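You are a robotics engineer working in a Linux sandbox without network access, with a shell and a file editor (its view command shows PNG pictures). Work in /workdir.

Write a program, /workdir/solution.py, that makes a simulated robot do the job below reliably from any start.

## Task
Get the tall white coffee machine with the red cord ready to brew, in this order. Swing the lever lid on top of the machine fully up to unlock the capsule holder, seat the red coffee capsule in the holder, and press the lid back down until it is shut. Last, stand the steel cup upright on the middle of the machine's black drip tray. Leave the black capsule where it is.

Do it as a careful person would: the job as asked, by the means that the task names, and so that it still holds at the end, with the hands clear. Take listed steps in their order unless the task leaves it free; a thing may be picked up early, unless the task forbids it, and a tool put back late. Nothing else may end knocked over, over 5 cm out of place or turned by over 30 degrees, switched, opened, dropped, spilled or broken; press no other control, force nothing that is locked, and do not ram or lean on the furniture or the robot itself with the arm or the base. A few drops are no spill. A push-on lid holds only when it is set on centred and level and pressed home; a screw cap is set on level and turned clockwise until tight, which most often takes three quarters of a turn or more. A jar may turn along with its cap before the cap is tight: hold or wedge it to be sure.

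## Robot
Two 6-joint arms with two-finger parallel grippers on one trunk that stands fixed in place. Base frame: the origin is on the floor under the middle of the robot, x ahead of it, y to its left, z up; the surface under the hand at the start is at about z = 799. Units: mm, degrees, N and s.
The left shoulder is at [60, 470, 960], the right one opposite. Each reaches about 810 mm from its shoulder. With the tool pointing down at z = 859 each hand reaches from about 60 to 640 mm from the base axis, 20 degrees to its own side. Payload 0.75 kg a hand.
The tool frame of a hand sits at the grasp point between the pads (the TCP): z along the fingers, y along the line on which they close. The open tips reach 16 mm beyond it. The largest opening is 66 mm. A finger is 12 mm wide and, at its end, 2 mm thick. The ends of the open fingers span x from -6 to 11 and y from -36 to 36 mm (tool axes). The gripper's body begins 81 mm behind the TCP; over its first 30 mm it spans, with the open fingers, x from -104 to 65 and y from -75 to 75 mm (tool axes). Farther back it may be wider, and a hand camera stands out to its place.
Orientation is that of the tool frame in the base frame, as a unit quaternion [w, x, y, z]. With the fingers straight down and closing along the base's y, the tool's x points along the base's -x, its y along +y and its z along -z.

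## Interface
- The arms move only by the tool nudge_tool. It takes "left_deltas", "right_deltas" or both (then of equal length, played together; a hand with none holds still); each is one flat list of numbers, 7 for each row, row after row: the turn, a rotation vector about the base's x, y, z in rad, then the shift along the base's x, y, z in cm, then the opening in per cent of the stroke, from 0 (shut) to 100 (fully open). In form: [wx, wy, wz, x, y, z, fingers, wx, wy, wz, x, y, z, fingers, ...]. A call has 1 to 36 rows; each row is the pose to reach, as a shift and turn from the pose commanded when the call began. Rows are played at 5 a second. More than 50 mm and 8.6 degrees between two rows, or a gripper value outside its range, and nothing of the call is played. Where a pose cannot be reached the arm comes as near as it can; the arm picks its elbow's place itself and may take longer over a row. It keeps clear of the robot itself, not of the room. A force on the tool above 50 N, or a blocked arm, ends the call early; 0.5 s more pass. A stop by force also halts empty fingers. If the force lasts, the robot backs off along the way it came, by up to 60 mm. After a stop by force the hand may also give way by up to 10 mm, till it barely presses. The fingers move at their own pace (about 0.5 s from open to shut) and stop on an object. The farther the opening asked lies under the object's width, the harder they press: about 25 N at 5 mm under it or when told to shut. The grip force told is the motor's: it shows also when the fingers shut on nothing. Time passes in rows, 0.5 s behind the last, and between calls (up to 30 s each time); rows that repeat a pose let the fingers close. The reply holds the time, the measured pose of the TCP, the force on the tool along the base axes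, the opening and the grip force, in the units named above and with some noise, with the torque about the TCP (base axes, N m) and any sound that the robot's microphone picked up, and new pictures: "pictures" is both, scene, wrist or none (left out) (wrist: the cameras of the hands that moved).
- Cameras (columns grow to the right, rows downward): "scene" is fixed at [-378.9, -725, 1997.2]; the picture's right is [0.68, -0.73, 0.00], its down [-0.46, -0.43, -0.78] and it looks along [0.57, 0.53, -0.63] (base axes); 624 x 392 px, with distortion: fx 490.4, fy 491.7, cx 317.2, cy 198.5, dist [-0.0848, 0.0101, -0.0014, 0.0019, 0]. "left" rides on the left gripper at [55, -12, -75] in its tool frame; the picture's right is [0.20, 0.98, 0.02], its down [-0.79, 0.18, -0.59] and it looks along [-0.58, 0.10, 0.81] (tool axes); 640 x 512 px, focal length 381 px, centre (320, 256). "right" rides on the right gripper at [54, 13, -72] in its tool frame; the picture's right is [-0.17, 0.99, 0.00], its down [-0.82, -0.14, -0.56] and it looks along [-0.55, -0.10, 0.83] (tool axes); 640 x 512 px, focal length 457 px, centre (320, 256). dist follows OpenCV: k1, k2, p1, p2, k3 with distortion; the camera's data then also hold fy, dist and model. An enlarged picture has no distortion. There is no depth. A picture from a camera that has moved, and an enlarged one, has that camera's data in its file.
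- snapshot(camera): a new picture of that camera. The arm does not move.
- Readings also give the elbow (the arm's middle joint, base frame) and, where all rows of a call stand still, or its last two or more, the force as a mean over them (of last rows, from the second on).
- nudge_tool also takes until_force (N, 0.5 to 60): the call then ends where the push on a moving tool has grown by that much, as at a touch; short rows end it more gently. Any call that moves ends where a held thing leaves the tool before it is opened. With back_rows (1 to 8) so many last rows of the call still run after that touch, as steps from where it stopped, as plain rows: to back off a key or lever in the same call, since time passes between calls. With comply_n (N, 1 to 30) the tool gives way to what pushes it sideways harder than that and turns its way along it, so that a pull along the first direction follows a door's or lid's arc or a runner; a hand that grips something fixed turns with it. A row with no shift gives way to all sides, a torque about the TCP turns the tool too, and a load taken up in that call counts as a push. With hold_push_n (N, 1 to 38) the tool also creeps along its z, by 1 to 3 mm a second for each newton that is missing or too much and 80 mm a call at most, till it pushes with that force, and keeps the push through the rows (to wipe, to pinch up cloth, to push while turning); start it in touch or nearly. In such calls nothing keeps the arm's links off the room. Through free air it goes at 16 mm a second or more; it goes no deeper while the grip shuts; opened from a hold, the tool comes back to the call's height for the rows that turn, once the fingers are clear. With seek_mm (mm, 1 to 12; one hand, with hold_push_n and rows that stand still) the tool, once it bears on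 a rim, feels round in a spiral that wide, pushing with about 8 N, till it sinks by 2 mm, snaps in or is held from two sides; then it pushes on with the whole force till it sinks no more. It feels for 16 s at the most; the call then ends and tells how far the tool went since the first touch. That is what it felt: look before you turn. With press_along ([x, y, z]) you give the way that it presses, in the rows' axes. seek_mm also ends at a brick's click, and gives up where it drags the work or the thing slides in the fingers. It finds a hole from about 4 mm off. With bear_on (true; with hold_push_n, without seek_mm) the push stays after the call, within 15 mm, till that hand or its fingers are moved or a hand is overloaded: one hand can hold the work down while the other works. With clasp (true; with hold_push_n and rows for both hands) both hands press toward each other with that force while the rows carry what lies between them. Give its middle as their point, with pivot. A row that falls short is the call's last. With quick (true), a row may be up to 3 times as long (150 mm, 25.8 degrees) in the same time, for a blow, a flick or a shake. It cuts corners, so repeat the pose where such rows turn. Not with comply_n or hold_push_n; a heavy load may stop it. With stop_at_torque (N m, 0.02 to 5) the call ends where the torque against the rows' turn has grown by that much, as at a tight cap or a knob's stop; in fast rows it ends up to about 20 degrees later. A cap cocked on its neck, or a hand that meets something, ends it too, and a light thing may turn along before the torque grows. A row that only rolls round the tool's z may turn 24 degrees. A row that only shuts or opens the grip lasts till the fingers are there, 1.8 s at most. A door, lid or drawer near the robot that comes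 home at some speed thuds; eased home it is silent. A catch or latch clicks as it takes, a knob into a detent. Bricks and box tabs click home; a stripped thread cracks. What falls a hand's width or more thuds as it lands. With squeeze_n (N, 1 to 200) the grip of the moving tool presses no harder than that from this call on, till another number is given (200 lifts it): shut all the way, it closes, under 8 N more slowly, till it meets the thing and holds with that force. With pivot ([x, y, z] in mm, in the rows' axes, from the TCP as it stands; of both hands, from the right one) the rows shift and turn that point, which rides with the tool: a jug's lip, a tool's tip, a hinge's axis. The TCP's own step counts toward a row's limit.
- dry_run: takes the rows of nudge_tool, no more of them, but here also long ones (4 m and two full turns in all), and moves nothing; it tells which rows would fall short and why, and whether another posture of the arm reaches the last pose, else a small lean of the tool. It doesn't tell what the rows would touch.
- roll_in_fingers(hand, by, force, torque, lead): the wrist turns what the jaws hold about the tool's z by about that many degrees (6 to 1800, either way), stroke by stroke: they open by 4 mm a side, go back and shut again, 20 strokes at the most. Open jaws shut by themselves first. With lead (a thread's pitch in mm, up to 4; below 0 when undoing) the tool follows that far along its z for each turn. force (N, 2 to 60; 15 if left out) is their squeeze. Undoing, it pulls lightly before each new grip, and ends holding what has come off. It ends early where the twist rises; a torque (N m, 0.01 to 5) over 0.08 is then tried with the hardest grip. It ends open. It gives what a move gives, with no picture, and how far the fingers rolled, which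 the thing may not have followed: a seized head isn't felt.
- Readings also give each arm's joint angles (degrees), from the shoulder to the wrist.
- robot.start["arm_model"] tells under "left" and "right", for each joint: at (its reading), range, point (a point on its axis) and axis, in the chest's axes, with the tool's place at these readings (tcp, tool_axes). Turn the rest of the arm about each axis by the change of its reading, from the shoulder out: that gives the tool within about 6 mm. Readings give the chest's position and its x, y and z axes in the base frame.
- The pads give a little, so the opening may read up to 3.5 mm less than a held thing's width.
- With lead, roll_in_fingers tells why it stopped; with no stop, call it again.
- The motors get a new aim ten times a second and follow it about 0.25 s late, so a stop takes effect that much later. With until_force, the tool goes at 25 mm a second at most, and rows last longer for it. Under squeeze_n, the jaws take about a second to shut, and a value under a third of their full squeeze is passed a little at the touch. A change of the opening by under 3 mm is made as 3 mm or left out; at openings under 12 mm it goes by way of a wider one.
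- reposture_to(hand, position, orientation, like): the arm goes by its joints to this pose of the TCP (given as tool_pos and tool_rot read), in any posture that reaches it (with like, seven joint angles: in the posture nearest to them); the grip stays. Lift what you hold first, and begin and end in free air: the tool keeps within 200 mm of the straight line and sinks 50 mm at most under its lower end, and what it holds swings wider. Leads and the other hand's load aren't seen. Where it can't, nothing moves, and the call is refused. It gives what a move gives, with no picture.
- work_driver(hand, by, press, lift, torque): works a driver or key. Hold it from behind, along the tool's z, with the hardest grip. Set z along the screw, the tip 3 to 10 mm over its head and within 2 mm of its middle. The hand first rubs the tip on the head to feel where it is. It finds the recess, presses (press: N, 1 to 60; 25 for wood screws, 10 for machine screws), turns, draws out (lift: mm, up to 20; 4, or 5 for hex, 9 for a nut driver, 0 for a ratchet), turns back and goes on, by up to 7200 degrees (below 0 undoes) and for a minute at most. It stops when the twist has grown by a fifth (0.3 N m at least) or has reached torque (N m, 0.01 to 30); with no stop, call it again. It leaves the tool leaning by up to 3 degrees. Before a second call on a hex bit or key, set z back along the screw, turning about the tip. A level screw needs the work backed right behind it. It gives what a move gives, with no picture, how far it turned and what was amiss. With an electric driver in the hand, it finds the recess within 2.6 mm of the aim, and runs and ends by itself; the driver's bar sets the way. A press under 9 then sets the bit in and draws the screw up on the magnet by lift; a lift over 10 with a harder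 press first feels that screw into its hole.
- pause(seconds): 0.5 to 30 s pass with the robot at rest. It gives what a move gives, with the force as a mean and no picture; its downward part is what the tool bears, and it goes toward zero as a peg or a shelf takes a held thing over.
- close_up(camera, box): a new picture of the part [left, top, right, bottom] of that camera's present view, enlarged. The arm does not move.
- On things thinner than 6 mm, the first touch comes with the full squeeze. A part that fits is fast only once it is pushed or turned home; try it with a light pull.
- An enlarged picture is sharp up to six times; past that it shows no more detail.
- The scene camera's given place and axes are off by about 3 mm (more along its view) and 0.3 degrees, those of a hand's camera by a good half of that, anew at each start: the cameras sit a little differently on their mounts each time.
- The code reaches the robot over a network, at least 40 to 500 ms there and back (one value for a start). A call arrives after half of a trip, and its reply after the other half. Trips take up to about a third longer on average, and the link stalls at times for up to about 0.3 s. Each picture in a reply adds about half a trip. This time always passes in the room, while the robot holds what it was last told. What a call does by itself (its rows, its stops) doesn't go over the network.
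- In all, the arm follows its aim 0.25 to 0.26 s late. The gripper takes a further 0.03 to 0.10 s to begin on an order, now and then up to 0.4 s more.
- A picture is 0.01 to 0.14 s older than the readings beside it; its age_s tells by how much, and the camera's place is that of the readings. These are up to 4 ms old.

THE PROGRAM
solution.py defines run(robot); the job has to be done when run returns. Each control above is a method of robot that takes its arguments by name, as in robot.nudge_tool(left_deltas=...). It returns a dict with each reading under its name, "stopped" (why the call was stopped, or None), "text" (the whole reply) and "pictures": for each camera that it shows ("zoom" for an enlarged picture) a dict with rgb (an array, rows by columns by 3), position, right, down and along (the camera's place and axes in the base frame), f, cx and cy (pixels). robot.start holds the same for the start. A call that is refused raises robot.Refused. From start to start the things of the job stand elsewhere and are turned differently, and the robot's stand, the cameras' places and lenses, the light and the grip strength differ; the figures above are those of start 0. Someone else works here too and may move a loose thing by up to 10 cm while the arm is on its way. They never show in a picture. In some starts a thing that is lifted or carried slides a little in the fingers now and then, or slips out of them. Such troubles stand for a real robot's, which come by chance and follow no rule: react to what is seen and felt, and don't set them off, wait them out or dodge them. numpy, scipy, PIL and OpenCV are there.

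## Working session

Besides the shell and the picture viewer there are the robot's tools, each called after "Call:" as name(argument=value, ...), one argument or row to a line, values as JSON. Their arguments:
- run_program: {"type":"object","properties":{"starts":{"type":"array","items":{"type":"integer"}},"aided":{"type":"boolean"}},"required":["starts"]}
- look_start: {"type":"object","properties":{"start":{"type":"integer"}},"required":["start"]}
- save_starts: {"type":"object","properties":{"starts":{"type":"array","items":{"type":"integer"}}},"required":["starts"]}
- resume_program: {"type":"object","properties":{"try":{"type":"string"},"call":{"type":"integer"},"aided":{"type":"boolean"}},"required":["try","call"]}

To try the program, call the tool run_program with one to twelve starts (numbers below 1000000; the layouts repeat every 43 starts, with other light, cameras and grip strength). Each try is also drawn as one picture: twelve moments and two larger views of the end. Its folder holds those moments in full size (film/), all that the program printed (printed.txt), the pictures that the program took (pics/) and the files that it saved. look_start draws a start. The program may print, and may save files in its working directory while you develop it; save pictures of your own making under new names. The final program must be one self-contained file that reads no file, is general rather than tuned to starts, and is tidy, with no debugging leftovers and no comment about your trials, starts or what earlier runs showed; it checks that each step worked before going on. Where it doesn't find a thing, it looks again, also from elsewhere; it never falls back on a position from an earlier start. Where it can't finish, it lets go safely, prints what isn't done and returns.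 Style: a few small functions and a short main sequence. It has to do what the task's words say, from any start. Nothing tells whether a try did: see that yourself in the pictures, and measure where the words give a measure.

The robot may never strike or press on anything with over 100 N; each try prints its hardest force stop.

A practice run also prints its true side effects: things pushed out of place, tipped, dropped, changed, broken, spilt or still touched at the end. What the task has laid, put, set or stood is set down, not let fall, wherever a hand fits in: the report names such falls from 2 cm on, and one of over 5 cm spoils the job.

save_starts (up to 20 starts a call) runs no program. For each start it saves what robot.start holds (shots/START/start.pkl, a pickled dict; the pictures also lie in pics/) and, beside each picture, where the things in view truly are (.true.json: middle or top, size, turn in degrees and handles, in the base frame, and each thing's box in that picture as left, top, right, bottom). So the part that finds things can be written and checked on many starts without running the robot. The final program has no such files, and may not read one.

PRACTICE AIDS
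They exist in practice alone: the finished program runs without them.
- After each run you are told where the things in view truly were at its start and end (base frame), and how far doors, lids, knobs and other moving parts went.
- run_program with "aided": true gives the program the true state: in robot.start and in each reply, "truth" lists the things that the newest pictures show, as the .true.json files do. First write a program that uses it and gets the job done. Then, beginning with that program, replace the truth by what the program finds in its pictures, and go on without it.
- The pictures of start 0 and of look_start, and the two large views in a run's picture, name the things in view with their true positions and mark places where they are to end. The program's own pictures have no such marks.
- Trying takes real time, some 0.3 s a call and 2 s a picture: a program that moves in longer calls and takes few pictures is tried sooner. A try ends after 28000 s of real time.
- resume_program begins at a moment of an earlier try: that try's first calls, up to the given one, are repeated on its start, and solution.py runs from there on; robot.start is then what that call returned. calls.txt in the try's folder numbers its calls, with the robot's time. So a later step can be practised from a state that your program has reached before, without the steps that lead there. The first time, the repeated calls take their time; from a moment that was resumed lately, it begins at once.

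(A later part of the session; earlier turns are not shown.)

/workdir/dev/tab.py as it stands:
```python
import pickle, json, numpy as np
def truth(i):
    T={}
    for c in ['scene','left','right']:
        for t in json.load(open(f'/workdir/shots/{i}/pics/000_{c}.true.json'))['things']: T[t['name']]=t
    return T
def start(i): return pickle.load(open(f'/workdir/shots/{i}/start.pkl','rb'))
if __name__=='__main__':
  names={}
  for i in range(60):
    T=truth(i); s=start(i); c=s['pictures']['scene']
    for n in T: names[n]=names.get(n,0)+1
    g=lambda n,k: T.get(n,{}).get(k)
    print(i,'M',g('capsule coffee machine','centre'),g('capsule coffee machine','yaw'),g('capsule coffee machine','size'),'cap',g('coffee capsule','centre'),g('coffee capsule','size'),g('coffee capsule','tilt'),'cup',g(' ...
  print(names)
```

```bash
cd /workdir && sed -n 931,1400p solution.py
```

```text
def read_lid(work):
    """Measures the lid's angle: from the front if it is low, else from the top."""
    viewpoints = (view_front, view_top) if work.lid < 50 else (view_top, view_front)
    try:
        work.lid = lid_angle(work, viewpoints[0](work))
    except Trouble:
        work.lid = lid_angle(work, viewpoints[1](work))
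    return work.lid


def under_tab(work, angle):
    """The hand pose whose shut fingertips bear the tab from below."""
    part = np.clip(angle / LID_OPEN, 0, 1)
    heading = heading_of(work.machine[:, 0]) + (1 - part ** 2) * askew(work, HOLDER)
    return tool(apply(work.lid_pose(angle), (-106 - 16 * part, 0, 343.5)), heading, 7) @ shift(1, 0, -16)


def round_tab(work, angle):
    """The hand pose that pinches the tab's sides."""
    pinch = apply(work.lid_pose(angle), (-116, 0, 346))
    return tool(pinch, heading_of(work.machine[:, 0]), 52 - 0.42 * angle) @ shift(-4, 0, -6)


def sight_tab(work, angle, pose):
    """Brings the open hand up to this pose, and corrects its readings by the tab just ahead."""
    arm, lid = work.right, work.lid_pose(angle)
    work.reach(arm, pose @ shift(-75 * Z))
    arm.line(pose @ shift(-40 * Z))
    view, tab = arm.look(), TAB.mean(0)
    if apply(np.linalg.inv(lid), view.eye)[2] < tab[2]:
        view = view.behind(apply(lid, SKIRT))
    image = view.channel((-0.8, 0, 1)) + 180
    guess = shift(apply(align(view, image, lid, TAB_PARTS, 60), tab) - apply(lid, tab)) @ lid
    seen, share = fit(view, image, guess, TAB_PARTS, (6, 6, 6, 0.5, 0.5, 0.5))
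    if share < 0.5:
        raise Trouble("the lid's tab does not show where it was expected")
    arm.correct(lid @ np.linalg.inv(seen), apply(seen, tab), (1.5, 1.5, 1, 99, 99, 99))


def push_lid_up(work, start, end):
    arm = work.right
    sight_tab(work, start, under_tab(work, start - 7))
    arm.fingers(0)
    arm.settle(under_tab(work, start - 7), speed=40, within=3)
    work.lid = LID_OPEN
    arm.line(*[under_tab(work, angle) for angle in np.linspace(start - 6, end, 30)], speed=45, touching=True)
    arm.line(shift(8 * Z) @ under_tab(work, end) @ shift(-70 * Z))


def pull_lid_down(work, start):
    arm = work.right
    sight_tab(work, start, round_tab(work, start))
    arm.settle(round_tab(work, start), speed=40, within=2.5)
    arm.fingers(0, squeeze=15)
    if not 26 < arm.gap < 41:
        raise Trouble("the fingers missed the lid's tab")
    arm.line(*[round_tab(work, angle) for angle in np.linspace(start, 3, 30)], touching=True)
    work.lid = 3
    arm.relax()
    arm.fingers(STROKE)
    arm.line(arm.pose @ shift(-50 * Z))


def press_lid_home(work):
    """Presses on the tab, harder and harder, till the catch clicks.

    The aim swings down on an arc, which loads the soft joints evenly and so presses straight down.
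    """
    arm, touch = work.right, work.machine @ tool((-114, 0, 348), 0, 58) @ shift(-9, 0, -16)
    outward, across = turn(Z, arm.bearing(touch[:3, 3]))[:3, :2].T

    def aim(depth):
        return about(touch[:3, 3] - 400 * outward, turn(across, np.degrees(depth / 400))) @ touch

    arm.opening = 0
    work.reach(arm, aim(-45))
    for depth in range(14, 60, 4):
        arm.line(aim(depth), speed=30, touching=True)
        if 'click' in arm.heard:
            break
    arm.line(aim(-30), speed=40)


def open_lid(work):
    if read_lid(work) < LID_OPEN - 5:
        push_lid_up(work, work.lid, LID_OPEN + 3)
        if read_lid(work) < LID_OPEN - 5:
            raise Trouble('the lid is not fully up')


def shut_lid(work):
    if read_lid(work) > 12:
        pull_lid_down(work, work.lid)
        read_lid(work)
    if LID_SHUT < work.lid <= 12:
        press_lid_home(work)
        read_lid(work)
    if work.lid > LID_SHUT:
        raise Trouble('the lid is not shut')


# ---------------------------------------------------------------- fetching things

FAR_HOVER, NEAR_HOVER = shift(30, 0, -130), shift(6, 0, -50)


def best_grip(work, thing, place, arm, pitches):
    """The grip on a thing at this place that is easiest to reach and see, after its merit (over 0 will do)."""
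    options = []
    for pitch, veer in product(pitches, (0, 15, -15, 30, -30, 45, -45, 60, -60, 80, -80)):
        for grip in thing.grips(pitch):
            grip = turn(Z, arm.bearing(place) + veer) @ grip
            poses = [shift(place) @ grip @ hover for hover in (np.eye(4), shift(-25 * Z), NEAR_HOVER, FAR_HOVER)]
            ease = min(arm.ease(pose) for pose in poses + [shift(25 * Z) @ poses[0]])
            room = min(work.hand_room(arm, pose, thing.opening, thing) for pose in poses) if ease > -9 else 0
            sights = [np.linspace(place + thing.body(), apply(pose, arm.eye), 8)[1:] for pose in poses[2:]]
            in_view = work.room(np.reshape(sights, (-1, 3)), thing)
            awkward = abs(veer - 7 * work.slant) + abs(pitch - pitches[0])
            options.append((min(ease + 2, room - 4, in_view, 12) - awkward / 25, grip))
    return max(options, key=lambda option: option[0])


def inspect(work, arm, thing):
    """Measures a thing on the counter with the hand's camera. Gives how far off it was thought to be."""
    view = arm.look()
    seen = thing.measure(view, thing.pose, 4)
    if seen is None:
        seen = work.glimpse(thing, view, 4)
    if seen is None or tilt_of(seen) > 12 or abs(seen[2, 3] - work.machine[2, 3] - thing.height) > 30:
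        thing.pose = None
        raise Trouble(f'the {thing.name} does not stand where it was expected')
    level = shift(seen[:2, 3], work.machine[2, 3] + thing.height) @ turn(np.degrees(np.cross(seen[:3, 2], Z)))
    levelling = arm.correct(level @ shift(-seen[:3, 3]), seen[:3, 3], (999, 999, thing.height_doubt, 1.5, 1.5, 99))
    before, thing.pose = thing.pose, shift((levelling @ seen)[:3, 3])
    spare = work.glimpse(work.spare, view.moved(levelling), 0.5)
    if spare is not None:
        work.spare.pose = spare
    return distance(before, thing.pose)


def check_hold(arm):
    """Makes sure that the held thing is still in the fingers."""
    thing = arm.held
    if not thing.held_gaps[0] < arm.gap < thing.held_gaps[1]:
        arm.held, thing.pose = None, None
        raise Trouble(f'the {thing.name} is not in the fingers')


def look_at_load(arm):
    """Notes how the held thing sits in the fingers by now, if they don't hide it. Gives the picture."""
    thing, view = arm.held, arm.look()
    check_hold(arm)
    seen = thing.measure(view, arm.pose @ arm.held_at, 6) if thing.shows_in_hand else None
    if seen is not None and distance(seen, arm.pose @ arm.held_at) < 20:
        arm.held_at = np.linalg.inv(arm.pose) @ seen
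    return view.behind(apply(arm.pose @ arm.held_at, thing.body()))


def pick_up(work, arm, thing, pitches):
    arm.opening = thing.opening
    for _ in range(4):
        merit, grip = best_grip(work, thing, thing.pose[:3, 3], arm, pitches)
        if merit < -10:
            raise Trouble(f'no hand can get at the {thing.name}')
        work.reach(arm, thing.pose @ grip @ FAR_HOVER)
        if inspect(work, arm, thing) < 25:
            arm.settle(thing.pose @ grip @ NEAR_HOVER, speed=90, within=4)
            if inspect(work, arm, thing) < 12:
                break
    else:
        raise Trouble(f'the {thing.name} does not keep its place')
    arm.line(thing.pose @ grip @ shift(-30 * Z))
    arm.settle(thing.pose @ grip, speed=40, within=2)
    arm.fingers(0, thing.squeeze)
    arm.held, arm.held_at = thing, np.linalg.inv(arm.pose) @ thing.pose
    arm.line(shift(18 * Z) @ arm.pose, speed=40)
    look_at_load(arm)


def let_go(arm):
    """Opens the fingers round a thing that stands, from higher up if they are hemmed in, and draws them clear."""
    thing = arm.held
    arm.fingers(thing.opening)
    for _ in range(2):
        if arm.gap < thing.opening - 8:
            arm.fingers(0, thing.squeeze)
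            arm.line(shift(5 * Z) @ arm.pose)
            arm.fingers(thing.opening)
    arm.held, thing.pose = None, shift((arm.pose @ arm.held_at)[:3, 3])
    arm.line(shift(11 * Z) @ arm.pose, shift(15 * Z) @ arm.pose @ shift(-55 * Z), speed=40)


def put_down(work, arm, place, heading):
    """Stands the held thing on the counter, with its top at about this place."""
    work.reach(arm, arm.carrying(place + 30 * Z, heading))
    look_at_load(arm)
    arm.lower(arm.carrying(place, heading), 10)
    let_go(arm)


def handover_spot(work, arm):
    """A bare spot to which this hand can bring its load for the right hand, and its heading there."""
    thing, options = arm.held, []
    veer = heading_of(arm.pose[:, 1]) - 90 - arm.bearing(arm.pose[:3, 3])
    for along, across in product(range(-190, 0, 30), range(190, 640, 30)):
        place = np.append(apply(work.machine, (along, across, 0))[:2], thing.pose[2, 3])
        free = work.room(apply(shift(place), thing.body()), thing)
        spans = [np.linalg.norm(place - a.shoulder) for a in (arm, work.right)]
        options.append((min(free, 90) - max(abs(span - 560) for span in spans) / 3, place))
    judged = []
    for appeal, place in sorted(options, key=lambda option: -option[0])[:12]:
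        poses = {heading: arm.carrying(place + 5 * Z, heading)
                 for heading in arm.bearing(place) + np.array([veer, 0, 30, -30])}
        merits = {heading: min(arm.ease(pose), work.hand_room(arm, pose, thing.opening, thing) - 4, 10)
                  for heading, pose in poses.items()}
        heading = max(merits, key=merits.get)
        merit = min(merits[heading], best_grip(work, thing, place, work.right, thing.pitches[-1:])[0])
        judged.append((merit + appeal / 15, place, heading))
    return max(judged, key=lambda option: option[0])[1:]


def sightings(work, thing):
    """Looks for a thing again and again: in the scene, with the arms out of the way, and from each hand."""
    yield work.spot(thing)
    places = [apply(work.machine, (-130, across, 30)) for across in (550, 300, 750, 50)]
    for place in places:
        work.uncover(place)
        yield work.spot(thing)
    for arm, place in product(work.arms, places):
        view = work.look_out(arm, arm.bearing(place))
        work.park(arm)
        yield work.glimpse(thing, view, 3)


def find(work, thing):
    seen = next((pose for pose in sightings(work, thing) if pose is not None), None)
    if seen is None:
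        raise Trouble(f'the {thing.name} was not found')
    thing.pose = shift(seen[:2, 3], work.machine[2, 3] + thing.height)


def best_arm(work, thing):
    """The arm that can grip a thing best, and the merit of its grip."""
    merits = [(arm, best_grip(work, thing, thing.pose[:3, 3], arm, thing.pitches)[0]) for arm in work.arms]
    return max(merits, key=lambda pair: pair[1])


def ferry(work, thing):
    """Moves a thing to a bare spot that suits the right hand."""
    arm, _ = best_arm(work, thing)
    if arm is work.left:
        work.park(work.right)
    pick_up(work, arm, thing, thing.pitches)
    put_down(work, arm, *handover_spot(work, arm))
    work.park(work.left)


def fetch(work, thing):
    """Gets a thing into the right hand. Where that hand can't grip it well, it is first moved or given room."""
    if thing is not work.cup and (thing.pose is None or work.cup.pose is None):
        with suppress(Trouble):
            find(work, work.cup)
    if thing.pose is None:
        find(work, thing)
    beside_cup = thing is not work.cup and work.cup.pose is not None and distance(thing.pose, work.cup.pose) < 160
    if beside_cup and best_arm(work, thing)[1] < 0:
        ferry(work, work.cup)
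    direct, _ = best_grip(work, thing, thing.pose[:3, 3], work.right, thing.pitches[-1:])
    if direct < min(4, best_arm(work, thing)[1] - 1):
        ferry(work, thing)
    pick_up(work, work.right, thing, thing.pitches[-1:])


def carry_to_machine(work, pose):
    """Carries the right hand's load low over the counter to the machine's front, and only there up to pose."""
    arm = work.right
    place = apply(work.machine, (-205, 140, arm.held.height + 28))
    stops = [arm.carrying(place, arm.bearing(place) + work.slant * veer) for veer in (20, 30, 40, 50)]
    stop, ease = best_match(((stop, arm.ease(stop)) for stop in stops), 4)
    if ease > 0 and work.hand_room(arm, stop, arm.gap, arm.held, arm.load) > 15:
        work.reach(arm, stop)
        arm.line(shift((pose - stop)[2, 3] * Z) @ stop, pose, speed=110)
    else:
        work.reach(arm, pose)


# ---------------------------------------------------------------- the capsule and the cup

def capsule_in_holder(work):
    """Whether the red capsule stands upright on the holder's floor."""
    capsule, seat = work.capsule, work.machine @ shift(SEAT)
    view = view_from(work, SEAT, 0, 35, 180, OPEN_PARTS, apply(seat, capsule.body()))
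    view = view.behind(apply(work.machine, slab(HOLDER + (-26, 0, 6), (4, 29, 7))))
    seen = capsule.measure(view, seat, 5)
    return seen is not None and distance(seen, seat) < 17 and seen[2, 3] < seat[2, 3] + 5 and tilt_of(seen) < 10


def seat_capsule(work):
    arm, capsule, heading = work.right, work.capsule, heading_of(work.machine[:, 0])
    if capsule.pose is None and capsule_in_holder(work):
        return
    fetch(work, capsule)
    carry_to_machine(work, arm.carrying(apply(work.machine, SEAT + (-65, -45, 55)), heading))
    sight_machine(work, look_at_load(arm), OPEN_PARTS)
    seated = arm.carrying(apply(work.machine, SEAT + 3.5 * X), heading)
    arm.settle(shift(24 * Z) @ seated)
    fingertips = apply(np.linalg.inv(work.machine) @ seated, FINGER)[:, 2].min()
    arm.line(shift(np.clip(HOLDER_RIM - 1 - fingertips, 0, 8) * Z) @ seated, speed=20)
    let_go(arm)
    capsule.pose = None
    if not capsule_in_holder(work):
        raise Trouble('the capsule does not sit in the holder')


def cup_on_tray(work):
    """How far the cup's foot stands off the tray's middle; None if the cup is not upright on the tray."""
    cup, middle = work.cup, apply(work.machine, TRAY)
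    guess = shift(middle + cup.height * Z - 15 * work.machine[:3, 0])
    view = view_from(work, (-95, 0, 165), 0, 36, 250, BODY_PARTS, apply(guess, cup.body() * (1.4, 1.4, 1)))
    seen = cup.measure(view, guess, 2)
    if seen is None or tilt_of(seen) > 8 or abs(seen[2, 3] - guess[2, 3]) > 15:
        return None
    return (seen[:3, 3] - middle) * (1, 1, 0)


def bring_cup(work, way_in):
    """Stands the cup on the tray's front, leaning it back if the hand would not clear the machine's head."""
    arm, cup = work.right, work.cup
    fetch(work, cup)
    cup.height = np.clip(cup.pose[2, 3] - work.machine[2, 3], 72, 90)
    upright = arm.carrying(apply(way_in, (-37, 0, cup.height)), heading_of(way_in[:, 0]))
    for lean in range(13):
        placed = about(apply(way_in, -60 * X), turn(way_in[:3, 1], -lean)) @ upright
        if work.hand_room(arm, placed, cup.opening, cup) > 7:
            break
    carry_to_machine(work, shift(30 * Z - 60 * way_in[:3, 0]) @ placed)
    check_hold(arm)
    arm.line(shift(24 * Z) @ placed)
    arm.lower(placed, 12)
    let_go(arm)
    cup.pose = None


def push_plan(work, start, end, heading, pitch):
    """The opening and the hand's poses to push the cup, low down, from one offset on the tray towards another.

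    Ahead of the hand both fingertips cradle it; to a side one of them sweeps it along.
    """
    radius, aside = work.cup.radius - 1, np.clip(heading_of(apply(turn(Z, -heading), end - start)), -60, 60)
    opening, contact = 36, np.array([-np.sqrt(radius ** 2 - 18 ** 2), 0, 20])
    if abs(aside) > 40:
        opening, contact = STROKE, apply(turn(Z, aside), (-radius, 0, 20)) + np.copysign(STROKE / 2, aside) * Y
    touch = shift(apply(work.machine, TRAY) + start) @ turn(Z, heading) @ tool(contact, 0, pitch) @ shift(-16 * Z)
    way = turn(Z, heading + aside)[:3, 0]
    return opening, [shift(step * way) @ touch for step in (-9, 0, max((end - start) @ way, 0))]


def slide_cup(work, way_in, start, end):
    """Pushes the cup along the tray, from as nearly behind it as the machine leaves the hand room."""
    arm, options = work.right, []
    for pitch, veer in product((30, 20), range(-120, 121, 15)):
        heading, back = heading_of(way_in[:, 0]) + veer, shift(-(55 + abs(veer)) * Z)
        opening, poses = push_plan(work, start, end, heading, pitch)
        poses = [poses[0] @ back, *poses, poses[-1] @ back]
        margin = min(min(arm.ease(pose) + 2, work.hand_room(arm, pose, opening) - 6, 0) for pose in poses)
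        aside = abs(heading_of(apply(turn(Z, -heading), end - start)))
        options.append((20 * margin - max(aside, 35) - abs(veer) / 30 + pitch / 10, opening, poses))
    _, arm.opening, (clear, near, first, last, away) = max(options, key=lambda option: option[0])
    work.reach(arm, clear)
    arm.line(near)
    arm.line(first, last, speed=20)
    arm.line(away)


def stand_cup(work):
    """The machine's head leaves the hand no room over the tray's middle, so the cup is slid the last bit."""
    way_in = work.machine @ shift(TRAY) @ turn(Z, askew(work, TRAY))
    off = cup_on_tray(work) if work.cup.pose is None else None
    if off is None:
        bring_cup(work, way_in)
        off = cup_on_tray(work)
    aim, bias = off, np.zeros(3)
    for short, near_enough in ((13, 8), (0, 5), (0, 8), (0, 10), (0, 10)):
        if off is None or np.linalg.norm(off) < near_enough:
            break
        if np.linalg.norm(off - aim) < 20:
            bias += np.clip(off - aim, -8, 8)
        aim = off * min(short / np.linalg.norm(off), 0.6)
        slide_cup(work, way_in, off - bias, aim - bias)
        off = cup_on_tray(work)
    if off is None or np.linalg.norm(off) > 15:
        raise Trouble('the cup does not stand on the middle of the tray')


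# ---------------------------------------------------------------- the job

STEPS = [('swing the lid up', open_lid), ('seat the red capsule', seat_capsule),
         ('press the lid shut', shut_lid), ('stand the cup on the tray', stand_cup)]


def free_hand(work, arm):
    """Stands down what the hand still holds, lets go, backs off and parks it."""
    if arm.held:
        check_hold(arm)
        arm.line(shift(20 * Z) @ arm.pose @ shift(-20 * Z))
        put_down(work, arm, *handover_spot(work, arm))
    if arm.gap > arm.opening + 3:
        arm.fingers(STROKE)
    if work.hand_room(arm, arm.pose, arm.gap) < 15:
        arm.line(arm.pose @ shift(-50 * Z))
    work.park(arm)


def free_hands(work):
    for arm, _ in product((work.left, work.right), range(3)):
        with suppress(Trouble, ValueError, work.robot.Refused):
            free_hand(work, arm)


def attempt(work, name, step, tries=6):
    """Does a step, looking afresh after each mishap. Tells whether it worked."""
    for _ in range(tries):
        try:
            if not work.surveyed:
                survey(work)
            step(work)
            return True
        except (Trouble, ValueError, work.robot.Refused) as trouble:
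            print(f'Trying to {name}: {trouble}')
            free_hands(work)
    return False


def run(robot):
    work, to_do = Workplace(robot), list(STEPS)
    while to_do and attempt(work, *to_do[0]):
        to_do.pop(0)
    free_hands(work)
    print('Not done: ' + ', '.join(name for name, _ in to_do) if to_do else 'The machine is ready to brew.')
```

Call:
run_program(
  starts=[400,401,402,403,404,405,406,407,408,409],
)

```text
start 400: the program ran to its end; ended at 236 s after 139 calls; force stops 0; side effects: none; picture: runs/048_start400/film.png
truly, at the start (base frame, mm): capsule lid middle [391.0, -838.0, 1143.0], turned to -0.0 degrees (shut 0.0, open 100.0); coffee capsule middle [549.0, -332.0, 813.0], turned 52.0 degrees; capsule holder top [386.0, -836.0, 1104.0], turned -120.0 degrees; steel cup middle [750.0, -279.0, 839.0], turned -139.0 degrees; coffee machine drip tray top [363.0, -823.0, 866.0], turned -120.0 degrees; long coffee key middle [319.0, -818.0, 1042.0], slid to -0.0 (shut 0.0, open 2.0); espresso key middle [337.0, -787.0, 1042.0], slid to -0.0 (shut 0.0, open 2.0); capsule coffee machine middle [430.0, -862.0, 961.0], turned -120.0 degrees
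truly, at the end (base frame, mm): capsule lid middle [390.0, -840.0, 1143.0], turned to -0.0 degrees (shut 0.0, open 100.0); coffee capsule middle [387.0, -841.0, 1118.0], turned -18.0 degrees; steel cup middle [361.0, -825.0, 906.0], turned -158.0 degrees; coffee machine drip tray top [362.0, -824.0, 866.0], turned -120.0 degrees
truly, parts that move: capsule lid turns from 0 (shut) to 100 (open) degrees: -0 at the start, -0 to 100 on the way, -0 at the end; long coffee key slides from 0 (shut) to 2 (open) mm: -0 at the start, -0 to -0 on the way, -0 at the end; espresso key slides from 0 (shut) to 2 (open) mm: -0 at the start, -0 to -0 on the way, -0 at the end; humidifier mist dial turns from 0 (shut) to 120 (open) degrees: 0 at the start, 0 to 0 on the way, 0 at the end; long counter near door turns from 0 (shut) to 100 (open) degrees: 0 at the start, 0 to 0 on the way, 0 at the end; toaster browning dial turns from 0 (shut) to 250 (open) degrees: 100 at the start, 100 to 100 on the way, 100 at the end
The machine is ready to brew.

start 401: the program ran to its end; ended at 319 s after 170 calls; force stops 0; side effects: none; picture: runs/048_start401/film.png
truly, at the start (base frame, mm): capsule lid middle [564.0, -292.0, 1147.0], turned to -0.0 degrees (shut 0.0, open 100.0); coffee capsule middle [322.0, 160.0, 816.0], turned 130.0 degrees; steel cup middle [291.0, 420.0, 845.0], turned 150.0 degrees; coffee machine drip tray top [533.0, -298.0, 869.0], turned -79.0 degrees; humidifier tank middle [625.0, 550.0, 957.0], turned -87.0 degrees; humidifier mist dial middle [544.0, 491.0, 844.0], turned to 0.0 degrees (shut 0.0, open 120.0); capsule coffee machine middle [608.0, -284.0, 965.0], turned -79.0 degrees; television power key middle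 [648.0, -679.0, 1067.0], slid to -0.0 (shut 0.0, open 2.0); humidifier middle [626.0, 520.0, 927.0], turned -87.0 degrees; long spoon middle [242.0, 791.0, 805.0], turned -177.0 degrees
truly, at the end (base frame, mm): capsule lid middle [564.0, -292.0, 1147.0], turned to -0.0 degrees (shut 0.0, open 100.0); steel cup middle [529.0, -297.0, 912.0], turned 123.0 degrees; coffee machine drip tray top [533.0, -298.0, 869.0], turned -79.0 degrees; humidifier mist dial middle [544.0, 491.0, 844.0], turned to 0.0 degrees (shut 0.0, open 120.0); humidifier tank middle [625.0, 550.0, 957.0], turned -87.0 degrees; capsule coffee machine middle [608.0, -284.0, 965.0], turned -79.0 degrees
truly, parts that move: capsule lid turns from 0 (shut) to 100 (open) degrees: -0 at the start, -0 to 100 on the way, -0 at the end; humidifier mist dial turns from 0 (shut) to 120 (open) degrees: 0 at the start, 0 to 0 on the way, 0 at the end; television power key slides from 0 (shut) to 2 (open) mm: -0 at the start, -0 to -0 on the way, -0 at the end; toaster browning dial turns from 0 (shut) to 250 (open) degrees: 100 at the start, 100 to 100 on the way, 100 at the end; toaster cancel button slides from 0 (shut) to 2 (open) mm: -0 at the start, -0 to -0 on the way, -0 at the end; long coffee key slides from 0 (shut) to 2 (open) mm: -0 at the start, -0 to -0 on the way, -0 at the end; espresso key slides from 0 (shut) to 2 (open) mm: -0 at the start, -0 to -0 on the way, -0 at the end; toaster lever slides from 0 (shut) to 76 (open) mm: -0 at the start, -0 to -0 on the way, -0 at the end
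The machine is ready to brew.

start 402: the program ran to its end; ended at 324 s after 183 calls; force stops 0; side effects: none; picture: runs/048_start402/film.png
truly, at the start (base frame, mm): capsule lid middle [555.0, -320.0, 1141.0], turned to -0.0 degrees (shut 0.0, open 100.0); coffee capsule middle [475.0, 208.0, 810.0], turned 20.0 degrees; steel cup middle [536.0, 293.0, 838.0], turned 84.0 degrees; coffee machine drip tray top [523.0, -322.0, 864.0], turned -87.0 degrees; television power key middle [584.0, -716.0, 1062.0], slid to -0.0 (shut 0.0, open 2.0); capsule coffee machine middle [600.0, -319.0, 959.0], turned -87.0 degrees
truly, at the end (base frame, mm): capsule lid middle [555.0, -319.0, 1141.0], turned to -0.0 degrees (shut 0.0, open 100.0); coffee capsule middle [554.0, -320.0, 1115.0], turned -27.0 degrees; steel cup middle [523.0, -317.0, 905.0], turned 42.0 degrees; capsule coffee machine middle [600.0, -318.0, 959.0], turned -88.0 degrees
truly, parts that move: capsule lid turns from 0 (shut) to 100 (open) degrees: -0 at the start, -0 to 100 on the way, -0 at the end; television power key slides from 0 (shut) to 2 (open) mm: -0 at the start, -0 to -0 on the way, -0 at the end; espresso key slides from 0 (shut) to 2 (open) mm: -0 at the start, -0 to -0 on the way, -0 at the end; long coffee key slides from 0 (shut) to 2 (open) mm: -0 at the start, -0 to -0 on the way, -0 at the end; humidifier mist dial turns from 0 (shut) to 120 (open) degrees: 0 at the start, 0 to 0 on the way, 0 at the end
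The machine is ready to brew.

start 403: the program ran to its end; ended at 292 s after 155 calls; force stops 0; side effects: none; picture: runs/048_start403/film.png
truly, at the start (base frame, mm): capsule lid middle [552.0, -319.0, 1145.0], turned to -0.0 degrees (shut 0.0, open 100.0); coffee capsule middle [384.0, 146.0, 814.0], turned -116.0 degrees; steel cup middle [355.0, 382.0, 843.0], turned -2.0 degrees; coffee machine drip tray top [521.0, -321.0, 868.0], turned -86.0 degrees; long coffee key middle [482.0, -342.0, 1044.0], slid to -0.0 (shut 0.0, open 2.0); espresso key middle [479.0, -306.0, 1044.0], slid to -0.0 (shut 0.0, open 2.0); capsule coffee machine middle [598.0, -316.0, 963.0], turned -86.0 degrees; television power key middle [588.0, -714.0, 1066.0], slid to -0.0 (shut 0.0, open 2.0)
truly, at the end (base frame, mm): capsule lid middle [552.0, -319.0, 1145.0], turned to -0.0 degrees (shut 0.0, open 100.0); coffee capsule middle [551.0, -319.0, 1119.0], turned -175.0 degrees; steel cup middle [519.0, -319.0, 910.0], turned -29.0 degrees; coffee machine drip tray top [521.0, -321.0, 868.0], turned -86.0 degrees; long coffee key middle [482.0, -342.0, 1044.0], slid to -0.0 (shut 0.0, open 2.0); espresso key middle [479.0, -306.0, 1044.0], slid to -0.0 (shut 0.0, open 2.0); capsule coffee machine middle [598.0, -316.0, 963.0], turned -86.0 degrees
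truly, parts that move: capsule lid turns from 0 (shut) to 100 (open) degrees: -0 at the start, -0 to 100 on the way, -0 at the end; long coffee key slides from 0 (shut) to 2 (open) mm: -0 at the start, -0 to -0 on the way, -0 at the end; espresso key slides from 0 (shut) to 2 (open) mm: -0 at the start, -0 to -0 on the way, -0 at the end; television power key slides from 0 (shut) to 2 (open) mm: -0 at the start, -0 to -0 on the way, -0 at the end; humidifier mist dial turns from 0 (shut) to 120 (open) degrees: 0 at the start, 0 to 0 on the way, 0 at the end; long counter near door turns from 0 (shut) to 100 (open) degrees: 0 at the start, 0 to 0 on the way, 0 at the end; long counter far door turns from 0 (shut) to 100 (open) degrees: 0 at the start, 0 to 0 on the way, 0 at the end; toaster browning dial turns from 0 (shut) to 250 (open) degrees: 100 at the start, 100 to 100 on the way, 100 at the end
The machine is ready to brew.

start 404: the program ran to its end; ended at 270 s after 140 calls; force stops 0; side effects: none; picture: runs/048_start404/film.png
truly, at the start (base frame, mm): capsule lid middle [514.0, -369.0, 1149.0], turned to -0.0 degrees (shut 0.0, open 100.0); coffee capsule middle [329.0, 181.0, 819.0], turned -132.0 degrees; capsule holder top [510.0, -370.0, 1110.0], turned -89.0 degrees; steel cup middle [436.0, 218.0, 844.0], turned -123.0 degrees; coffee machine drip tray top [483.0, -370.0, 872.0], turned -89.0 degrees; capsule coffee machine middle [560.0, -368.0, 967.0], turned -89.0 degrees; long spoon middle [378.0, 753.0, 807.0], turned 173.0 degrees; coffee machine tank middle [660.0, -366.0, 945.0], turned -89.0 degrees
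truly, at the end (base frame, mm): capsule lid middle [514.0, -369.0, 1149.0], turned to -0.0 degrees (shut 0.0, open 100.0); capsule holder top [510.0, -369.0, 1110.0], turned -89.0 degrees; steel cup middle [485.0, -363.0, 911.0], turned 168.0 degrees; coffee machine drip tray top [483.0, -370.0, 872.0], turned -89.0 degrees; capsule coffee machine middle [560.0, -368.0, 967.0], turned -89.0 degrees
truly, parts that move: capsule lid turns from 0 (shut) to 100 (open) degrees: -0 at the start, -0 to 100 on the way, -0 at the end; espresso key slides from 0 (shut) to 2 (open) mm: -0 at the start, -0 to -0 on the way, -0 at the end; long coffee key slides from 0 (shut) to 2 (open) mm: -0 at the start, -0 to -0 on the way, -0 at the end; toaster browning dial turns from 0 (shut) to 250 (open) degrees: 100 at the start, 100 to 100 on the way, 100 at the end; humidifier mist dial turns from 0 (shut) to 120 (open) degrees: 0 at the start, 0 to 0 on the way, 0 at the end; long counter near door turns from 0 (shut) to 100 (open) degrees: 0 at the start, 0 to 0 on the way, 0 at the end
Trying to stand the cup on the tray: the steel cup does not stand where it was expected
The machine is ready to brew.

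start 405: the program ran to its end; ended at 381 s after 195 calls; force stops 0; side effects: none; picture: runs/048_start405/film.png
truly, at the start (base frame, mm): capsule lid middle [594.0, -287.0, 1144.0], turned to -0.0 degrees (shut 0.0, open 100.0); coffee capsule middle [481.0, 186.0, 814.0], turned 175.0 degrees; steel cup middle [447.0, 300.0, 838.0], turned 25.0 degrees; coffee machine drip tray top [563.0, -290.0, 867.0], turned -85.0 degrees; long coffee key middle [524.0, -311.0, 1043.0], slid to -0.0 (shut 0.0, open 2.0); espresso key middle [521.0, -275.0, 1043.0], slid to -0.0 (shut 0.0, open 2.0); capsule coffee machine middle [639.0, -283.0, 962.0], turned -85.0 degrees
truly, at the end (base frame, mm): capsule lid middle [594.0, -286.0, 1144.0], turned to -0.0 degrees (shut 0.0, open 100.0); steel cup middle [562.0, -288.0, 905.0], turned 13.0 degrees; long coffee key middle [524.0, -310.0, 1043.0], slid to -0.0 (shut 0.0, open 2.0); espresso key middle [521.0, -274.0, 1043.0], slid to -0.0 (shut 0.0, open 2.0); long spoon middle [388.0, 824.0, 802.0], turned 177.0 degrees
truly, parts that move: capsule lid turns from 0 (shut) to 100 (open) degrees: -0 at the start, -0 to 100 on the way, -0 at the end; long coffee key slides from 0 (shut) to 2 (open) mm: -0 at the start, -0 to -0 on the way, -0 at the end; espresso key slides from 0 (shut) to 2 (open) mm: -0 at the start, -0 to -0 on the way, -0 at the end; humidifier mist dial turns from 0 (shut) to 120 (open) degrees: 0 at the start, 0 to 0 on the way, 0 at the end; long counter near door turns from 0 (shut) to 100 (open) degrees: 0 at the start, 0 to 0 on the way, 0 at the end; long counter far door turns from 0 (shut) to 100 (open) degrees: 0 at the start, 0 to 0 on the way, 0 at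 the end; toaster browning dial turns from 0 (shut) to 250 (open) degrees: 100 at the start, 100 to 100 on the way, 100 at the end
Trying to stand the cup on the tray: the steel cup does not stand where it was expected
The machine is ready to brew.

start 406: the program ran to its end; ended at 332 s after 184 calls; force stops 0; side effects: none; picture: runs/048_start406/film.png
truly, at the start (base frame, mm): capsule lid middle [533.0, -330.0, 1153.0], turned to -0.0 degrees (shut 0.0, open 100.0); coffee capsule middle [397.0, 221.0, 822.0], turned 136.0 degrees; steel cup middle [322.0, 264.0, 851.0], turned 110.0 degrees; coffee machine drip tray top [502.0, -333.0, 876.0], turned -85.0 degrees; long coffee key middle [463.0, -355.0, 1052.0], slid to -0.0 (shut 0.0, open 2.0); espresso key middle [460.0, -319.0, 1052.0], slid to -0.0 (shut 0.0, open 2.0); capsule coffee machine middle [579.0, -326.0, 971.0], turned -85.0 degrees; humidifier mist dial middle [589.0, 451.0, 851.0], turned to 0.0 degrees (shut 0.0, open 120.0); humidifier tank middle [675.0, 502.0, 964.0], turned -93.0 degrees; long spoon middle [318.0, 779.0, 811.0], turned 177.0 degrees
truly, at the end (base frame, mm): capsule lid middle [533.0, -330.0, 1153.0], turned to -0.0 degrees (shut 0.0, open 100.0); coffee capsule middle [530.0, -333.0, 1127.0], turned 66.0 degrees; steel cup middle [501.0, -330.0, 918.0], turned 110.0 degrees; long coffee key middle [463.0, -355.0, 1052.0], slid to -0.0 (shut 0.0, open 2.0); espresso key middle [460.0, -319.0, 1052.0], slid to -0.0 (shut 0.0, open 2.0); capsule coffee machine middle [579.0, -326.0, 971.0], turned -85.0 degrees; humidifier mist dial middle [589.0, 451.0, 851.0], turned to 0.0 degrees (shut 0.0, open 120.0)
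truly, parts that move: capsule lid turns from 0 (shut) to 100 (open) degrees: -0 at the start, -0 to 100 on the way, -0 at the end; long coffee key slides from 0 (shut) to 2 (open) mm: -0 at the start, -0 to -0 on the way, -0 at the end; espresso key slides from 0 (shut) to 2 (open) mm: -0 at the start, -0 to -0 on the way, -0 at the end; humidifier mist dial turns from 0 (shut) to 120 (open) degrees: 0 at the start, 0 to 0 on the way, 0 at the end; toaster browning dial turns from 0 (shut) to 250 (open) degrees: 100 at the start, 100 to 100 on the way, 100 at the end; long counter near door turns from 0 (shut) to 100 (open) degrees: 0 at the start, 0 to 0 on the way, 0 at the end; long counter far door turns from 0 (shut) to 100 (open) degrees: 0 at the start, 0 to 0 on the way, 0 at the end
The machine is ready to brew.

start 407: the program ran to its end; ended at 228 s after 133 calls; force stops 0; side effects: none; picture: runs/048_start407/film.png
truly, at the start (base frame, mm): capsule lid middle [371.0, -852.0, 1142.0], turned to -0.0 degrees (shut 0.0, open 100.0); coffee capsule middle [626.0, -444.0, 812.0], turned -112.0 degrees; steel cup middle [543.0, -342.0, 836.0], turned 97.0 degrees; coffee machine drip tray top [346.0, -833.0, 865.0], turned -127.0 degrees; long coffee key middle [303.0, -823.0, 1041.0], slid to -0.0 (shut 0.0, open 2.0); espresso key middle [325.0, -794.0, 1041.0], slid to -0.0 (shut 0.0, open 2.0); capsule coffee machine middle [407.0, -880.0, 960.0], turned -127.0 degrees
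truly, at the end (base frame, mm): capsule lid middle [371.0, -852.0, 1142.0], turned to -0.0 degrees (shut 0.0, open 100.0); coffee capsule middle [368.0, -850.0, 1117.0], turned -162.0 degrees; steel cup middle [345.0, -832.0, 903.0], turned 50.0 degrees; coffee machine drip tray top [346.0, -833.0, 865.0], turned -127.0 degrees
truly, parts that move: capsule lid turns from 0 (shut) to 100 (open) degrees: -0 at the start, -0 to 100 on the way, -0 at the end; long coffee key slides from 0 (shut) to 2 (open) mm: -0 at the start, -0 to -0 on the way, -0 at the end; espresso key slides from 0 (shut) to 2 (open) mm: -0 at the start, -0 to -0 on the way, -0 at the end; humidifier mist dial turns from 0 (shut) to 120 (open) degrees: 0 at the start, 0 to 0 on the way, 0 at the end; long counter near door turns from 0 (shut) to 100 (open) degrees: 0 at the start, 0 to 0 on the way, 0 at the end
The machine is ready to brew.

start 408: the program ran to its end; ended at 242 s after 136 calls; force stops 0; side effects: none; picture: runs/048_start408/film.png
truly, at the start (base frame, mm): capsule lid middle [442.0, -764.0, 1144.0], turned to -0.0 degrees (shut 0.0, open 100.0); coffee capsule middle [699.0, -302.0, 813.0], turned -106.0 degrees; steel cup middle [725.0, -214.0, 840.0], turned -51.0 degrees; coffee machine drip tray top [415.0, -748.0, 867.0], turned -121.0 degrees; long coffee key middle [370.0, -743.0, 1043.0], slid to -0.0 (shut 0.0, open 2.0); espresso key middle [389.0, -712.0, 1043.0], slid to -0.0 (shut 0.0, open 2.0); capsule coffee machine middle [481.0, -787.0, 962.0], turned -121.0 degrees
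truly, at the end (base frame, mm): capsule lid middle [442.0, -764.0, 1144.0], turned to -0.0 degrees (shut 0.0, open 100.0); coffee capsule middle [439.0, -766.0, 1118.0], turned -151.0 degrees; steel cup middle [412.0, -748.0, 907.0], turned -131.0 degrees; coffee machine drip tray top [415.0, -748.0, 867.0], turned -121.0 degrees; capsule coffee machine middle [481.0, -787.0, 962.0], turned -121.0 degrees
truly, parts that move: capsule lid turns from 0 (shut) to 100 (open) degrees: -0 at the start, -0 to 99.6 on the way, -0 at the end; long coffee key slides from 0 (shut) to 2 (open) mm: -0 at the start, -0 to -0 on the way, -0 at the end; espresso key slides from 0 (shut) to 2 (open) mm: -0 at the start, -0 to -0 on the way, -0 at the end; humidifier mist dial turns from 0 (shut) to 120 (open) degrees: 0 at the start, 0 to 0 on the way, 0 at the end; long counter near door turns from 0 (shut) to 100 (open) degrees: 0 at the start, 0 to 0 on the way, 0 at the end
The machine is ready to brew.

start 409: the program ran to its end; ended at 281 s after 134 calls; force stops 0; side effects: none; picture: runs/048_start409/film.png
truly, at the start (base frame, mm): capsule lid middle [456.0, -807.0, 1143.0], turned to -0.0 degrees (shut 0.0, open 100.0); coffee capsule middle [690.0, -340.0, 812.0], turned -88.0 degrees; capsule holder top [452.0, -805.0, 1104.0], turned -121.0 degrees; steel cup middle [665.0, -201.0, 838.0], turned 58.0 degrees; coffee machine drip tray top [428.0, -791.0, 866.0], turned -121.0 degrees; long coffee key middle [384.0, -786.0, 1042.0], slid to -0.0 (shut 0.0, open 2.0); espresso key middle [403.0, -755.0, 1042.0], slid to -0.0 (shut 0.0, open 2.0); capsule coffee machine middle [494.0, -831.0, 961.0], turned -121.0 degrees
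truly, at the end (base frame, mm): capsule lid middle [455.0, -807.0, 1143.0], turned to -0.0 degrees (shut 0.0, open 100.0); coffee capsule middle [454.0, -810.0, 1117.0], turned -128.0 degrees; capsule holder top [451.0, -805.0, 1104.0], turned -121.0 degrees; steel cup middle [426.0, -790.0, 905.0], turned -24.0 degrees; coffee machine drip tray top [428.0, -792.0, 866.0], turned -121.0 degrees
truly, parts that move: capsule lid turns from 0 (shut) to 100 (open) degrees: -0 at the start, -0 to 100 on the way, -0 at the end; long coffee key slides from 0 (shut) to 2 (open) mm: -0 at the start, -0 to -0 on the way, -0 at the end; espresso key slides from 0 (shut) to 2 (open) mm: -0 at the start, -0 to -0 on the way, -0 at the end; humidifier mist dial turns from 0 (shut) to 120 (open) degrees: 0 at the start, 0 to 0 on the way, 0 at the end; long counter near door turns from 0 (shut) to 100 (open) degrees: 0 at the start, 0 to 0 on the way, 0 at the end; long counter far door turns from 0 (shut) to 100 (open) degrees: 0 at the start, 0 to 0 on the way, 0 at the end
The machine is ready to brew.
```

```bash
cd /workdir && cat dev/rolltest.py; cat dev/hooks.py; ls runs | tail -30; cat dev/off.py; cat dev/ed.py; cat lg
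```

```text
attempt.__defaults__=(2,)
def rad():
    c = DEV['truth']['steel cup'][0]; return round(float(np.hypot(c['centre'][0]-60, c['centre'][1]+470)), 1), c['centre'][2], c['tilt']
def over_rim(work, arm, inside, pitch):
    """The rolled, open hand's pose at which its upper finger lies on the cup's near rim, this far from its tip."""
    outward = work.cup.pose @ turn(Z, arm.bearing(work.cup.pose[:3, 3]))
    return outward @ tool(-work.cup.radius * X, 0, pitch) @ turn(Z, 90) @ shift(-4, -STROKE / 2, inside - 16)

def step(work):
    arm, cup = work.right, work.cup
    find(work, cup)
    arm.opening = STROKE
    for _ in range(4):
        pitch, ease = best_match(((p, arm.ease(over_rim(work, arm, 14, p))) for p in range(44, 19, -2)), 0)
        if ease < -3:
            raise Trouble('the cup stands out of reach')
        work.reach(arm, over_rim(work, arm, -130, pitch + 18) @ shift(25 * X))
        if inspect(work, arm, cup) < 25:
            arm.settle(over_rim(work, arm, -45, pitch + 8), within=4)
            if inspect(work, arm, cup) < 12:
                break
    pitch, ease = best_match(((p, arm.ease(over_rim(work, arm, 14, p))) for p in range(44, 19, -2)), 0)
    hook = over_rim(work, arm, 14, pitch)
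    outward = turn(Z, arm.bearing(cup.pose[:3, 3]))
    s = [pitch, arm.solve(hook).round()]
    arm.line(shift(9 * Z) @ hook @ shift(-25 * Z), shift(9 * Z) @ hook, speed=40)
    arm.line(shift(-2 * Z) @ hook, speed=25, touching=True); arm.look()
    s += ['hook', (arm.pose - hook)[:3, 3].round(), rad()]
    arm.line(shift(-6 * Z - 22 * outward[:3, 0]) @ over_rim(work, arm, 14, pitch + 8), speed=25, touching=True); arm.look()
    s += ['pull', rad()]
    arm.fingers(0, 8); arm.look(); s += ['shut', arm.gap, rad()]
    print(*s)
    arm.fingers(0, 20)
    arm.held, arm.held_at = cup, shift(4, cup.radius - 1, 0) @ turn(X, 180)
    arm.line(shift(18 * Z) @ arm.pose @ shift(-20 * Z), speed=40); arm.look(); print('up', arm.gap, rad())
    put_down(work, arm, *handover_spot(work, arm)); print('put', rad())
STEPS[:]=[('t', step)]
_run0=run
def run(robot):
    for c in ('left','right','scene'):
        if c not in robot.start['pictures']: robot.start['pictures'][c]=robot.snapshot(camera=c)['pictures'][c]
    _run0(robot)


# ======== development hooks
import pickle, time, re, traceback
np.set_printoptions(suppress=True, linewidth=250)
DEV = dict(n=0, t=0, truth={}, ov=0, calls=[])
def note(*a):
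    s = ' '.join(str(np.round(x, 2 if abs(x) < 1 else 1)) if isinstance(x, float) else str(np.round(x, 1)) if isinstance(x, np.ndarray) else str(x) for x in a)
    s = re.sub(r'(?<=\S) +', ' ', s).replace('[ ', '[').replace('. ', ' ').replace('.]', ']')
    open('log.txt', 'a').write(f"{DEV['n']} {s}\n")
def tru(name):
    return ' | '.join(' '.join(f'{k[0]}={t[k]}'.replace('.0', '').replace(',', '') for k in ('centre', 'top', 'tilt', 'now', 'at') if k in t) for t in DEV['truth'].get(name.replace('red ', 'coffee '), []))
def keep(tag, *a): DEV.setdefault('keep', []).append((DEV['n'], tag, pickle.loads(pickle.dumps(a))))
def vw(v): return dict(rgb=v.raw, eye=v.eye, axes=v.axes, focal=v.focal, centre=v.centre, dist=v.dist, hidden=np.packbits(v.hidden))
class Spy:
    def __init__(s, robot):
        s._r = robot; s.start = robot.start; s.Refused = robot.Refused; s._t(robot.start)
    def _t(s, r):
        T = r.get('truth') or []
        for t in T: DEV['truth'][t['name']] = [{**u, 'at': DEV['n']} for u in T if u['name'] == t['name']]
        if T: DEV.setdefault('all', {})[DEV['n']] = T
    def __getattr__(s, name):
        f = getattr(s._r, name)
        def g(**k):
            r = f(**k); DEV['n'] += 1; s._t(r); DEV['t'] = r.get('time_s', DEV['t'])
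            extra = {a: b for a, b in r.items() if not re.match(r'(left|right)(_| joints)|chest|time_s|text|truth|pictures|stops so far|[\d.]+ times', a) and b}
            if extra: note('  !!', name, extra)
            if 'time_s' in r: DEV['calls'].append((name, k, {a: b for a, b in r.items() if a not in ('pictures', 'truth', 'text')}))
            return r
        return g
_fit = fit
def fit(view, image, pose, parts, spread, reaches=(12, 8, 5, 3)):
    out, share = _fit(view, image, pose, parts, spread, reaches)
    if len(parts) < 4 or reaches == ():
        im = np.ascontiguousarray((view.rgb * np.where(view.hidden, 1, 1)[..., None] + view.hidden[..., None] * np.array([0, 0, 50])).clip(0, 255).astype('u1'))
        for u in view.pixels(contour(view, out, parts)[0]): cv2.circle(im, (int(u[0] + .5), int(u[1] + .5)), 1, (0, 255, 0), -1)
        cv2.putText(im, '%d %.2f' % (DEV['n'], share), (5, 40), 0, .8, (255, 255, 0), 2); DEV['ov'] += 1
        cv2.imwrite('ov_%03d_%03d.jpg' % (DEV['n'], DEV['ov']), im[..., ::-1])
    return out, share
_run = run
def run(robot):
    try: _run(Spy(robot))
    except Exception as e: note('CRASH', traceback.format_exc()); print('CRASH', repr(e))
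    finally:
        note('END t', DEV['t']); pickle.dump(DEV['calls'], open('calls.pkl', 'wb')); pickle.dump((DEV.get('all'), DEV.get('keep')), open('truth.pkl', 'wb'))
043_start381
043_start382
043_start383
043_start384
043_start386
043_start387
043_start388
043_start389
043_start390
043_start391
044_start13
044_start39
045_start41
045_start84
046_start127
046_start41
046_start84
047_start127
047_start41
047_start84
048_start400
048_start401
048_start402
048_start403
048_start404
048_start405
048_start406
048_start407
048_start408
048_start409
"""offline environment: loads src as one namespace, fake robot from shots"""
import sys, glob; sys.path.insert(0,'/workdir/dev')
from tab import truth, start
import numpy as np
np.set_printoptions(suppress=True, linewidth=200, precision=1)
exec(''.join(open(f).read() for f in sorted(glob.glob('/workdir/src/[1-9]_*.py'))))
def note(*a): pass
class Fake:
    class Refused(Exception): pass
    def __init__(s,i): s.start=start(i)
def tmachine(i):
    T=truth(i); m=T['capsule coffee machine']
    return shift(*m['centre'][:2], m['foot_top_z'][0]) @ turn(Z, m['yaw']+90)
def place(i):
    w=Workplace(Fake(i)); w.machine=tmachine(i); T=truth(i)
    if 'coffee capsule' in T: c=T['coffee capsule']; w.capsule.pose=shift(*c['centre'][:2], c['foot_top_z'][1]-1)
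    if 'steel cup' in T:
        c=T['steel cup']; w.cup.pose=shift(*c['centre'][:2], c['foot_top_z'][1]); w.cup.radius=c['size'][1]/2+1; w.cup.height=c['size'][2]
    return w
def sub(f,a,b,n=1):
    f='/workdir/'+f if '/' in f else __import__('glob').glob(f'/workdir/src/{f}_*.py')[0]
    s=open(f).read(); assert s.count(a)>=1,(f,a); open(f,'w').write(s.replace(a,b,n))
def cut(f,a,b,new):
    """replace from a (incl.) up to b (excl.; None = end)"""
    f='/workdir/'+f if '/' in f else __import__('glob').glob(f'/workdir/src/{f}_*.py')[0]
    s=open(f).read(); i=s.index(a); j=len(s) if b is None else s.index(b,i); open(f,'w').write(s[:i]+new+s[j:])
#!/bin/bash
# lg START [from-regex] [-m]: newest log of a start
d=$(ls -d /workdir/runs/*_start$1 | tail -1); echo == $d
if [ "$3" = -m ]; then sed -n "/${2:-.}/,\$p" $d/log.txt; else sed -n "/${2:-.}/,\$p" $d/log.txt | grep -v -e ' mv ' -e travel -e fingers\ [0-9] ; fi
```

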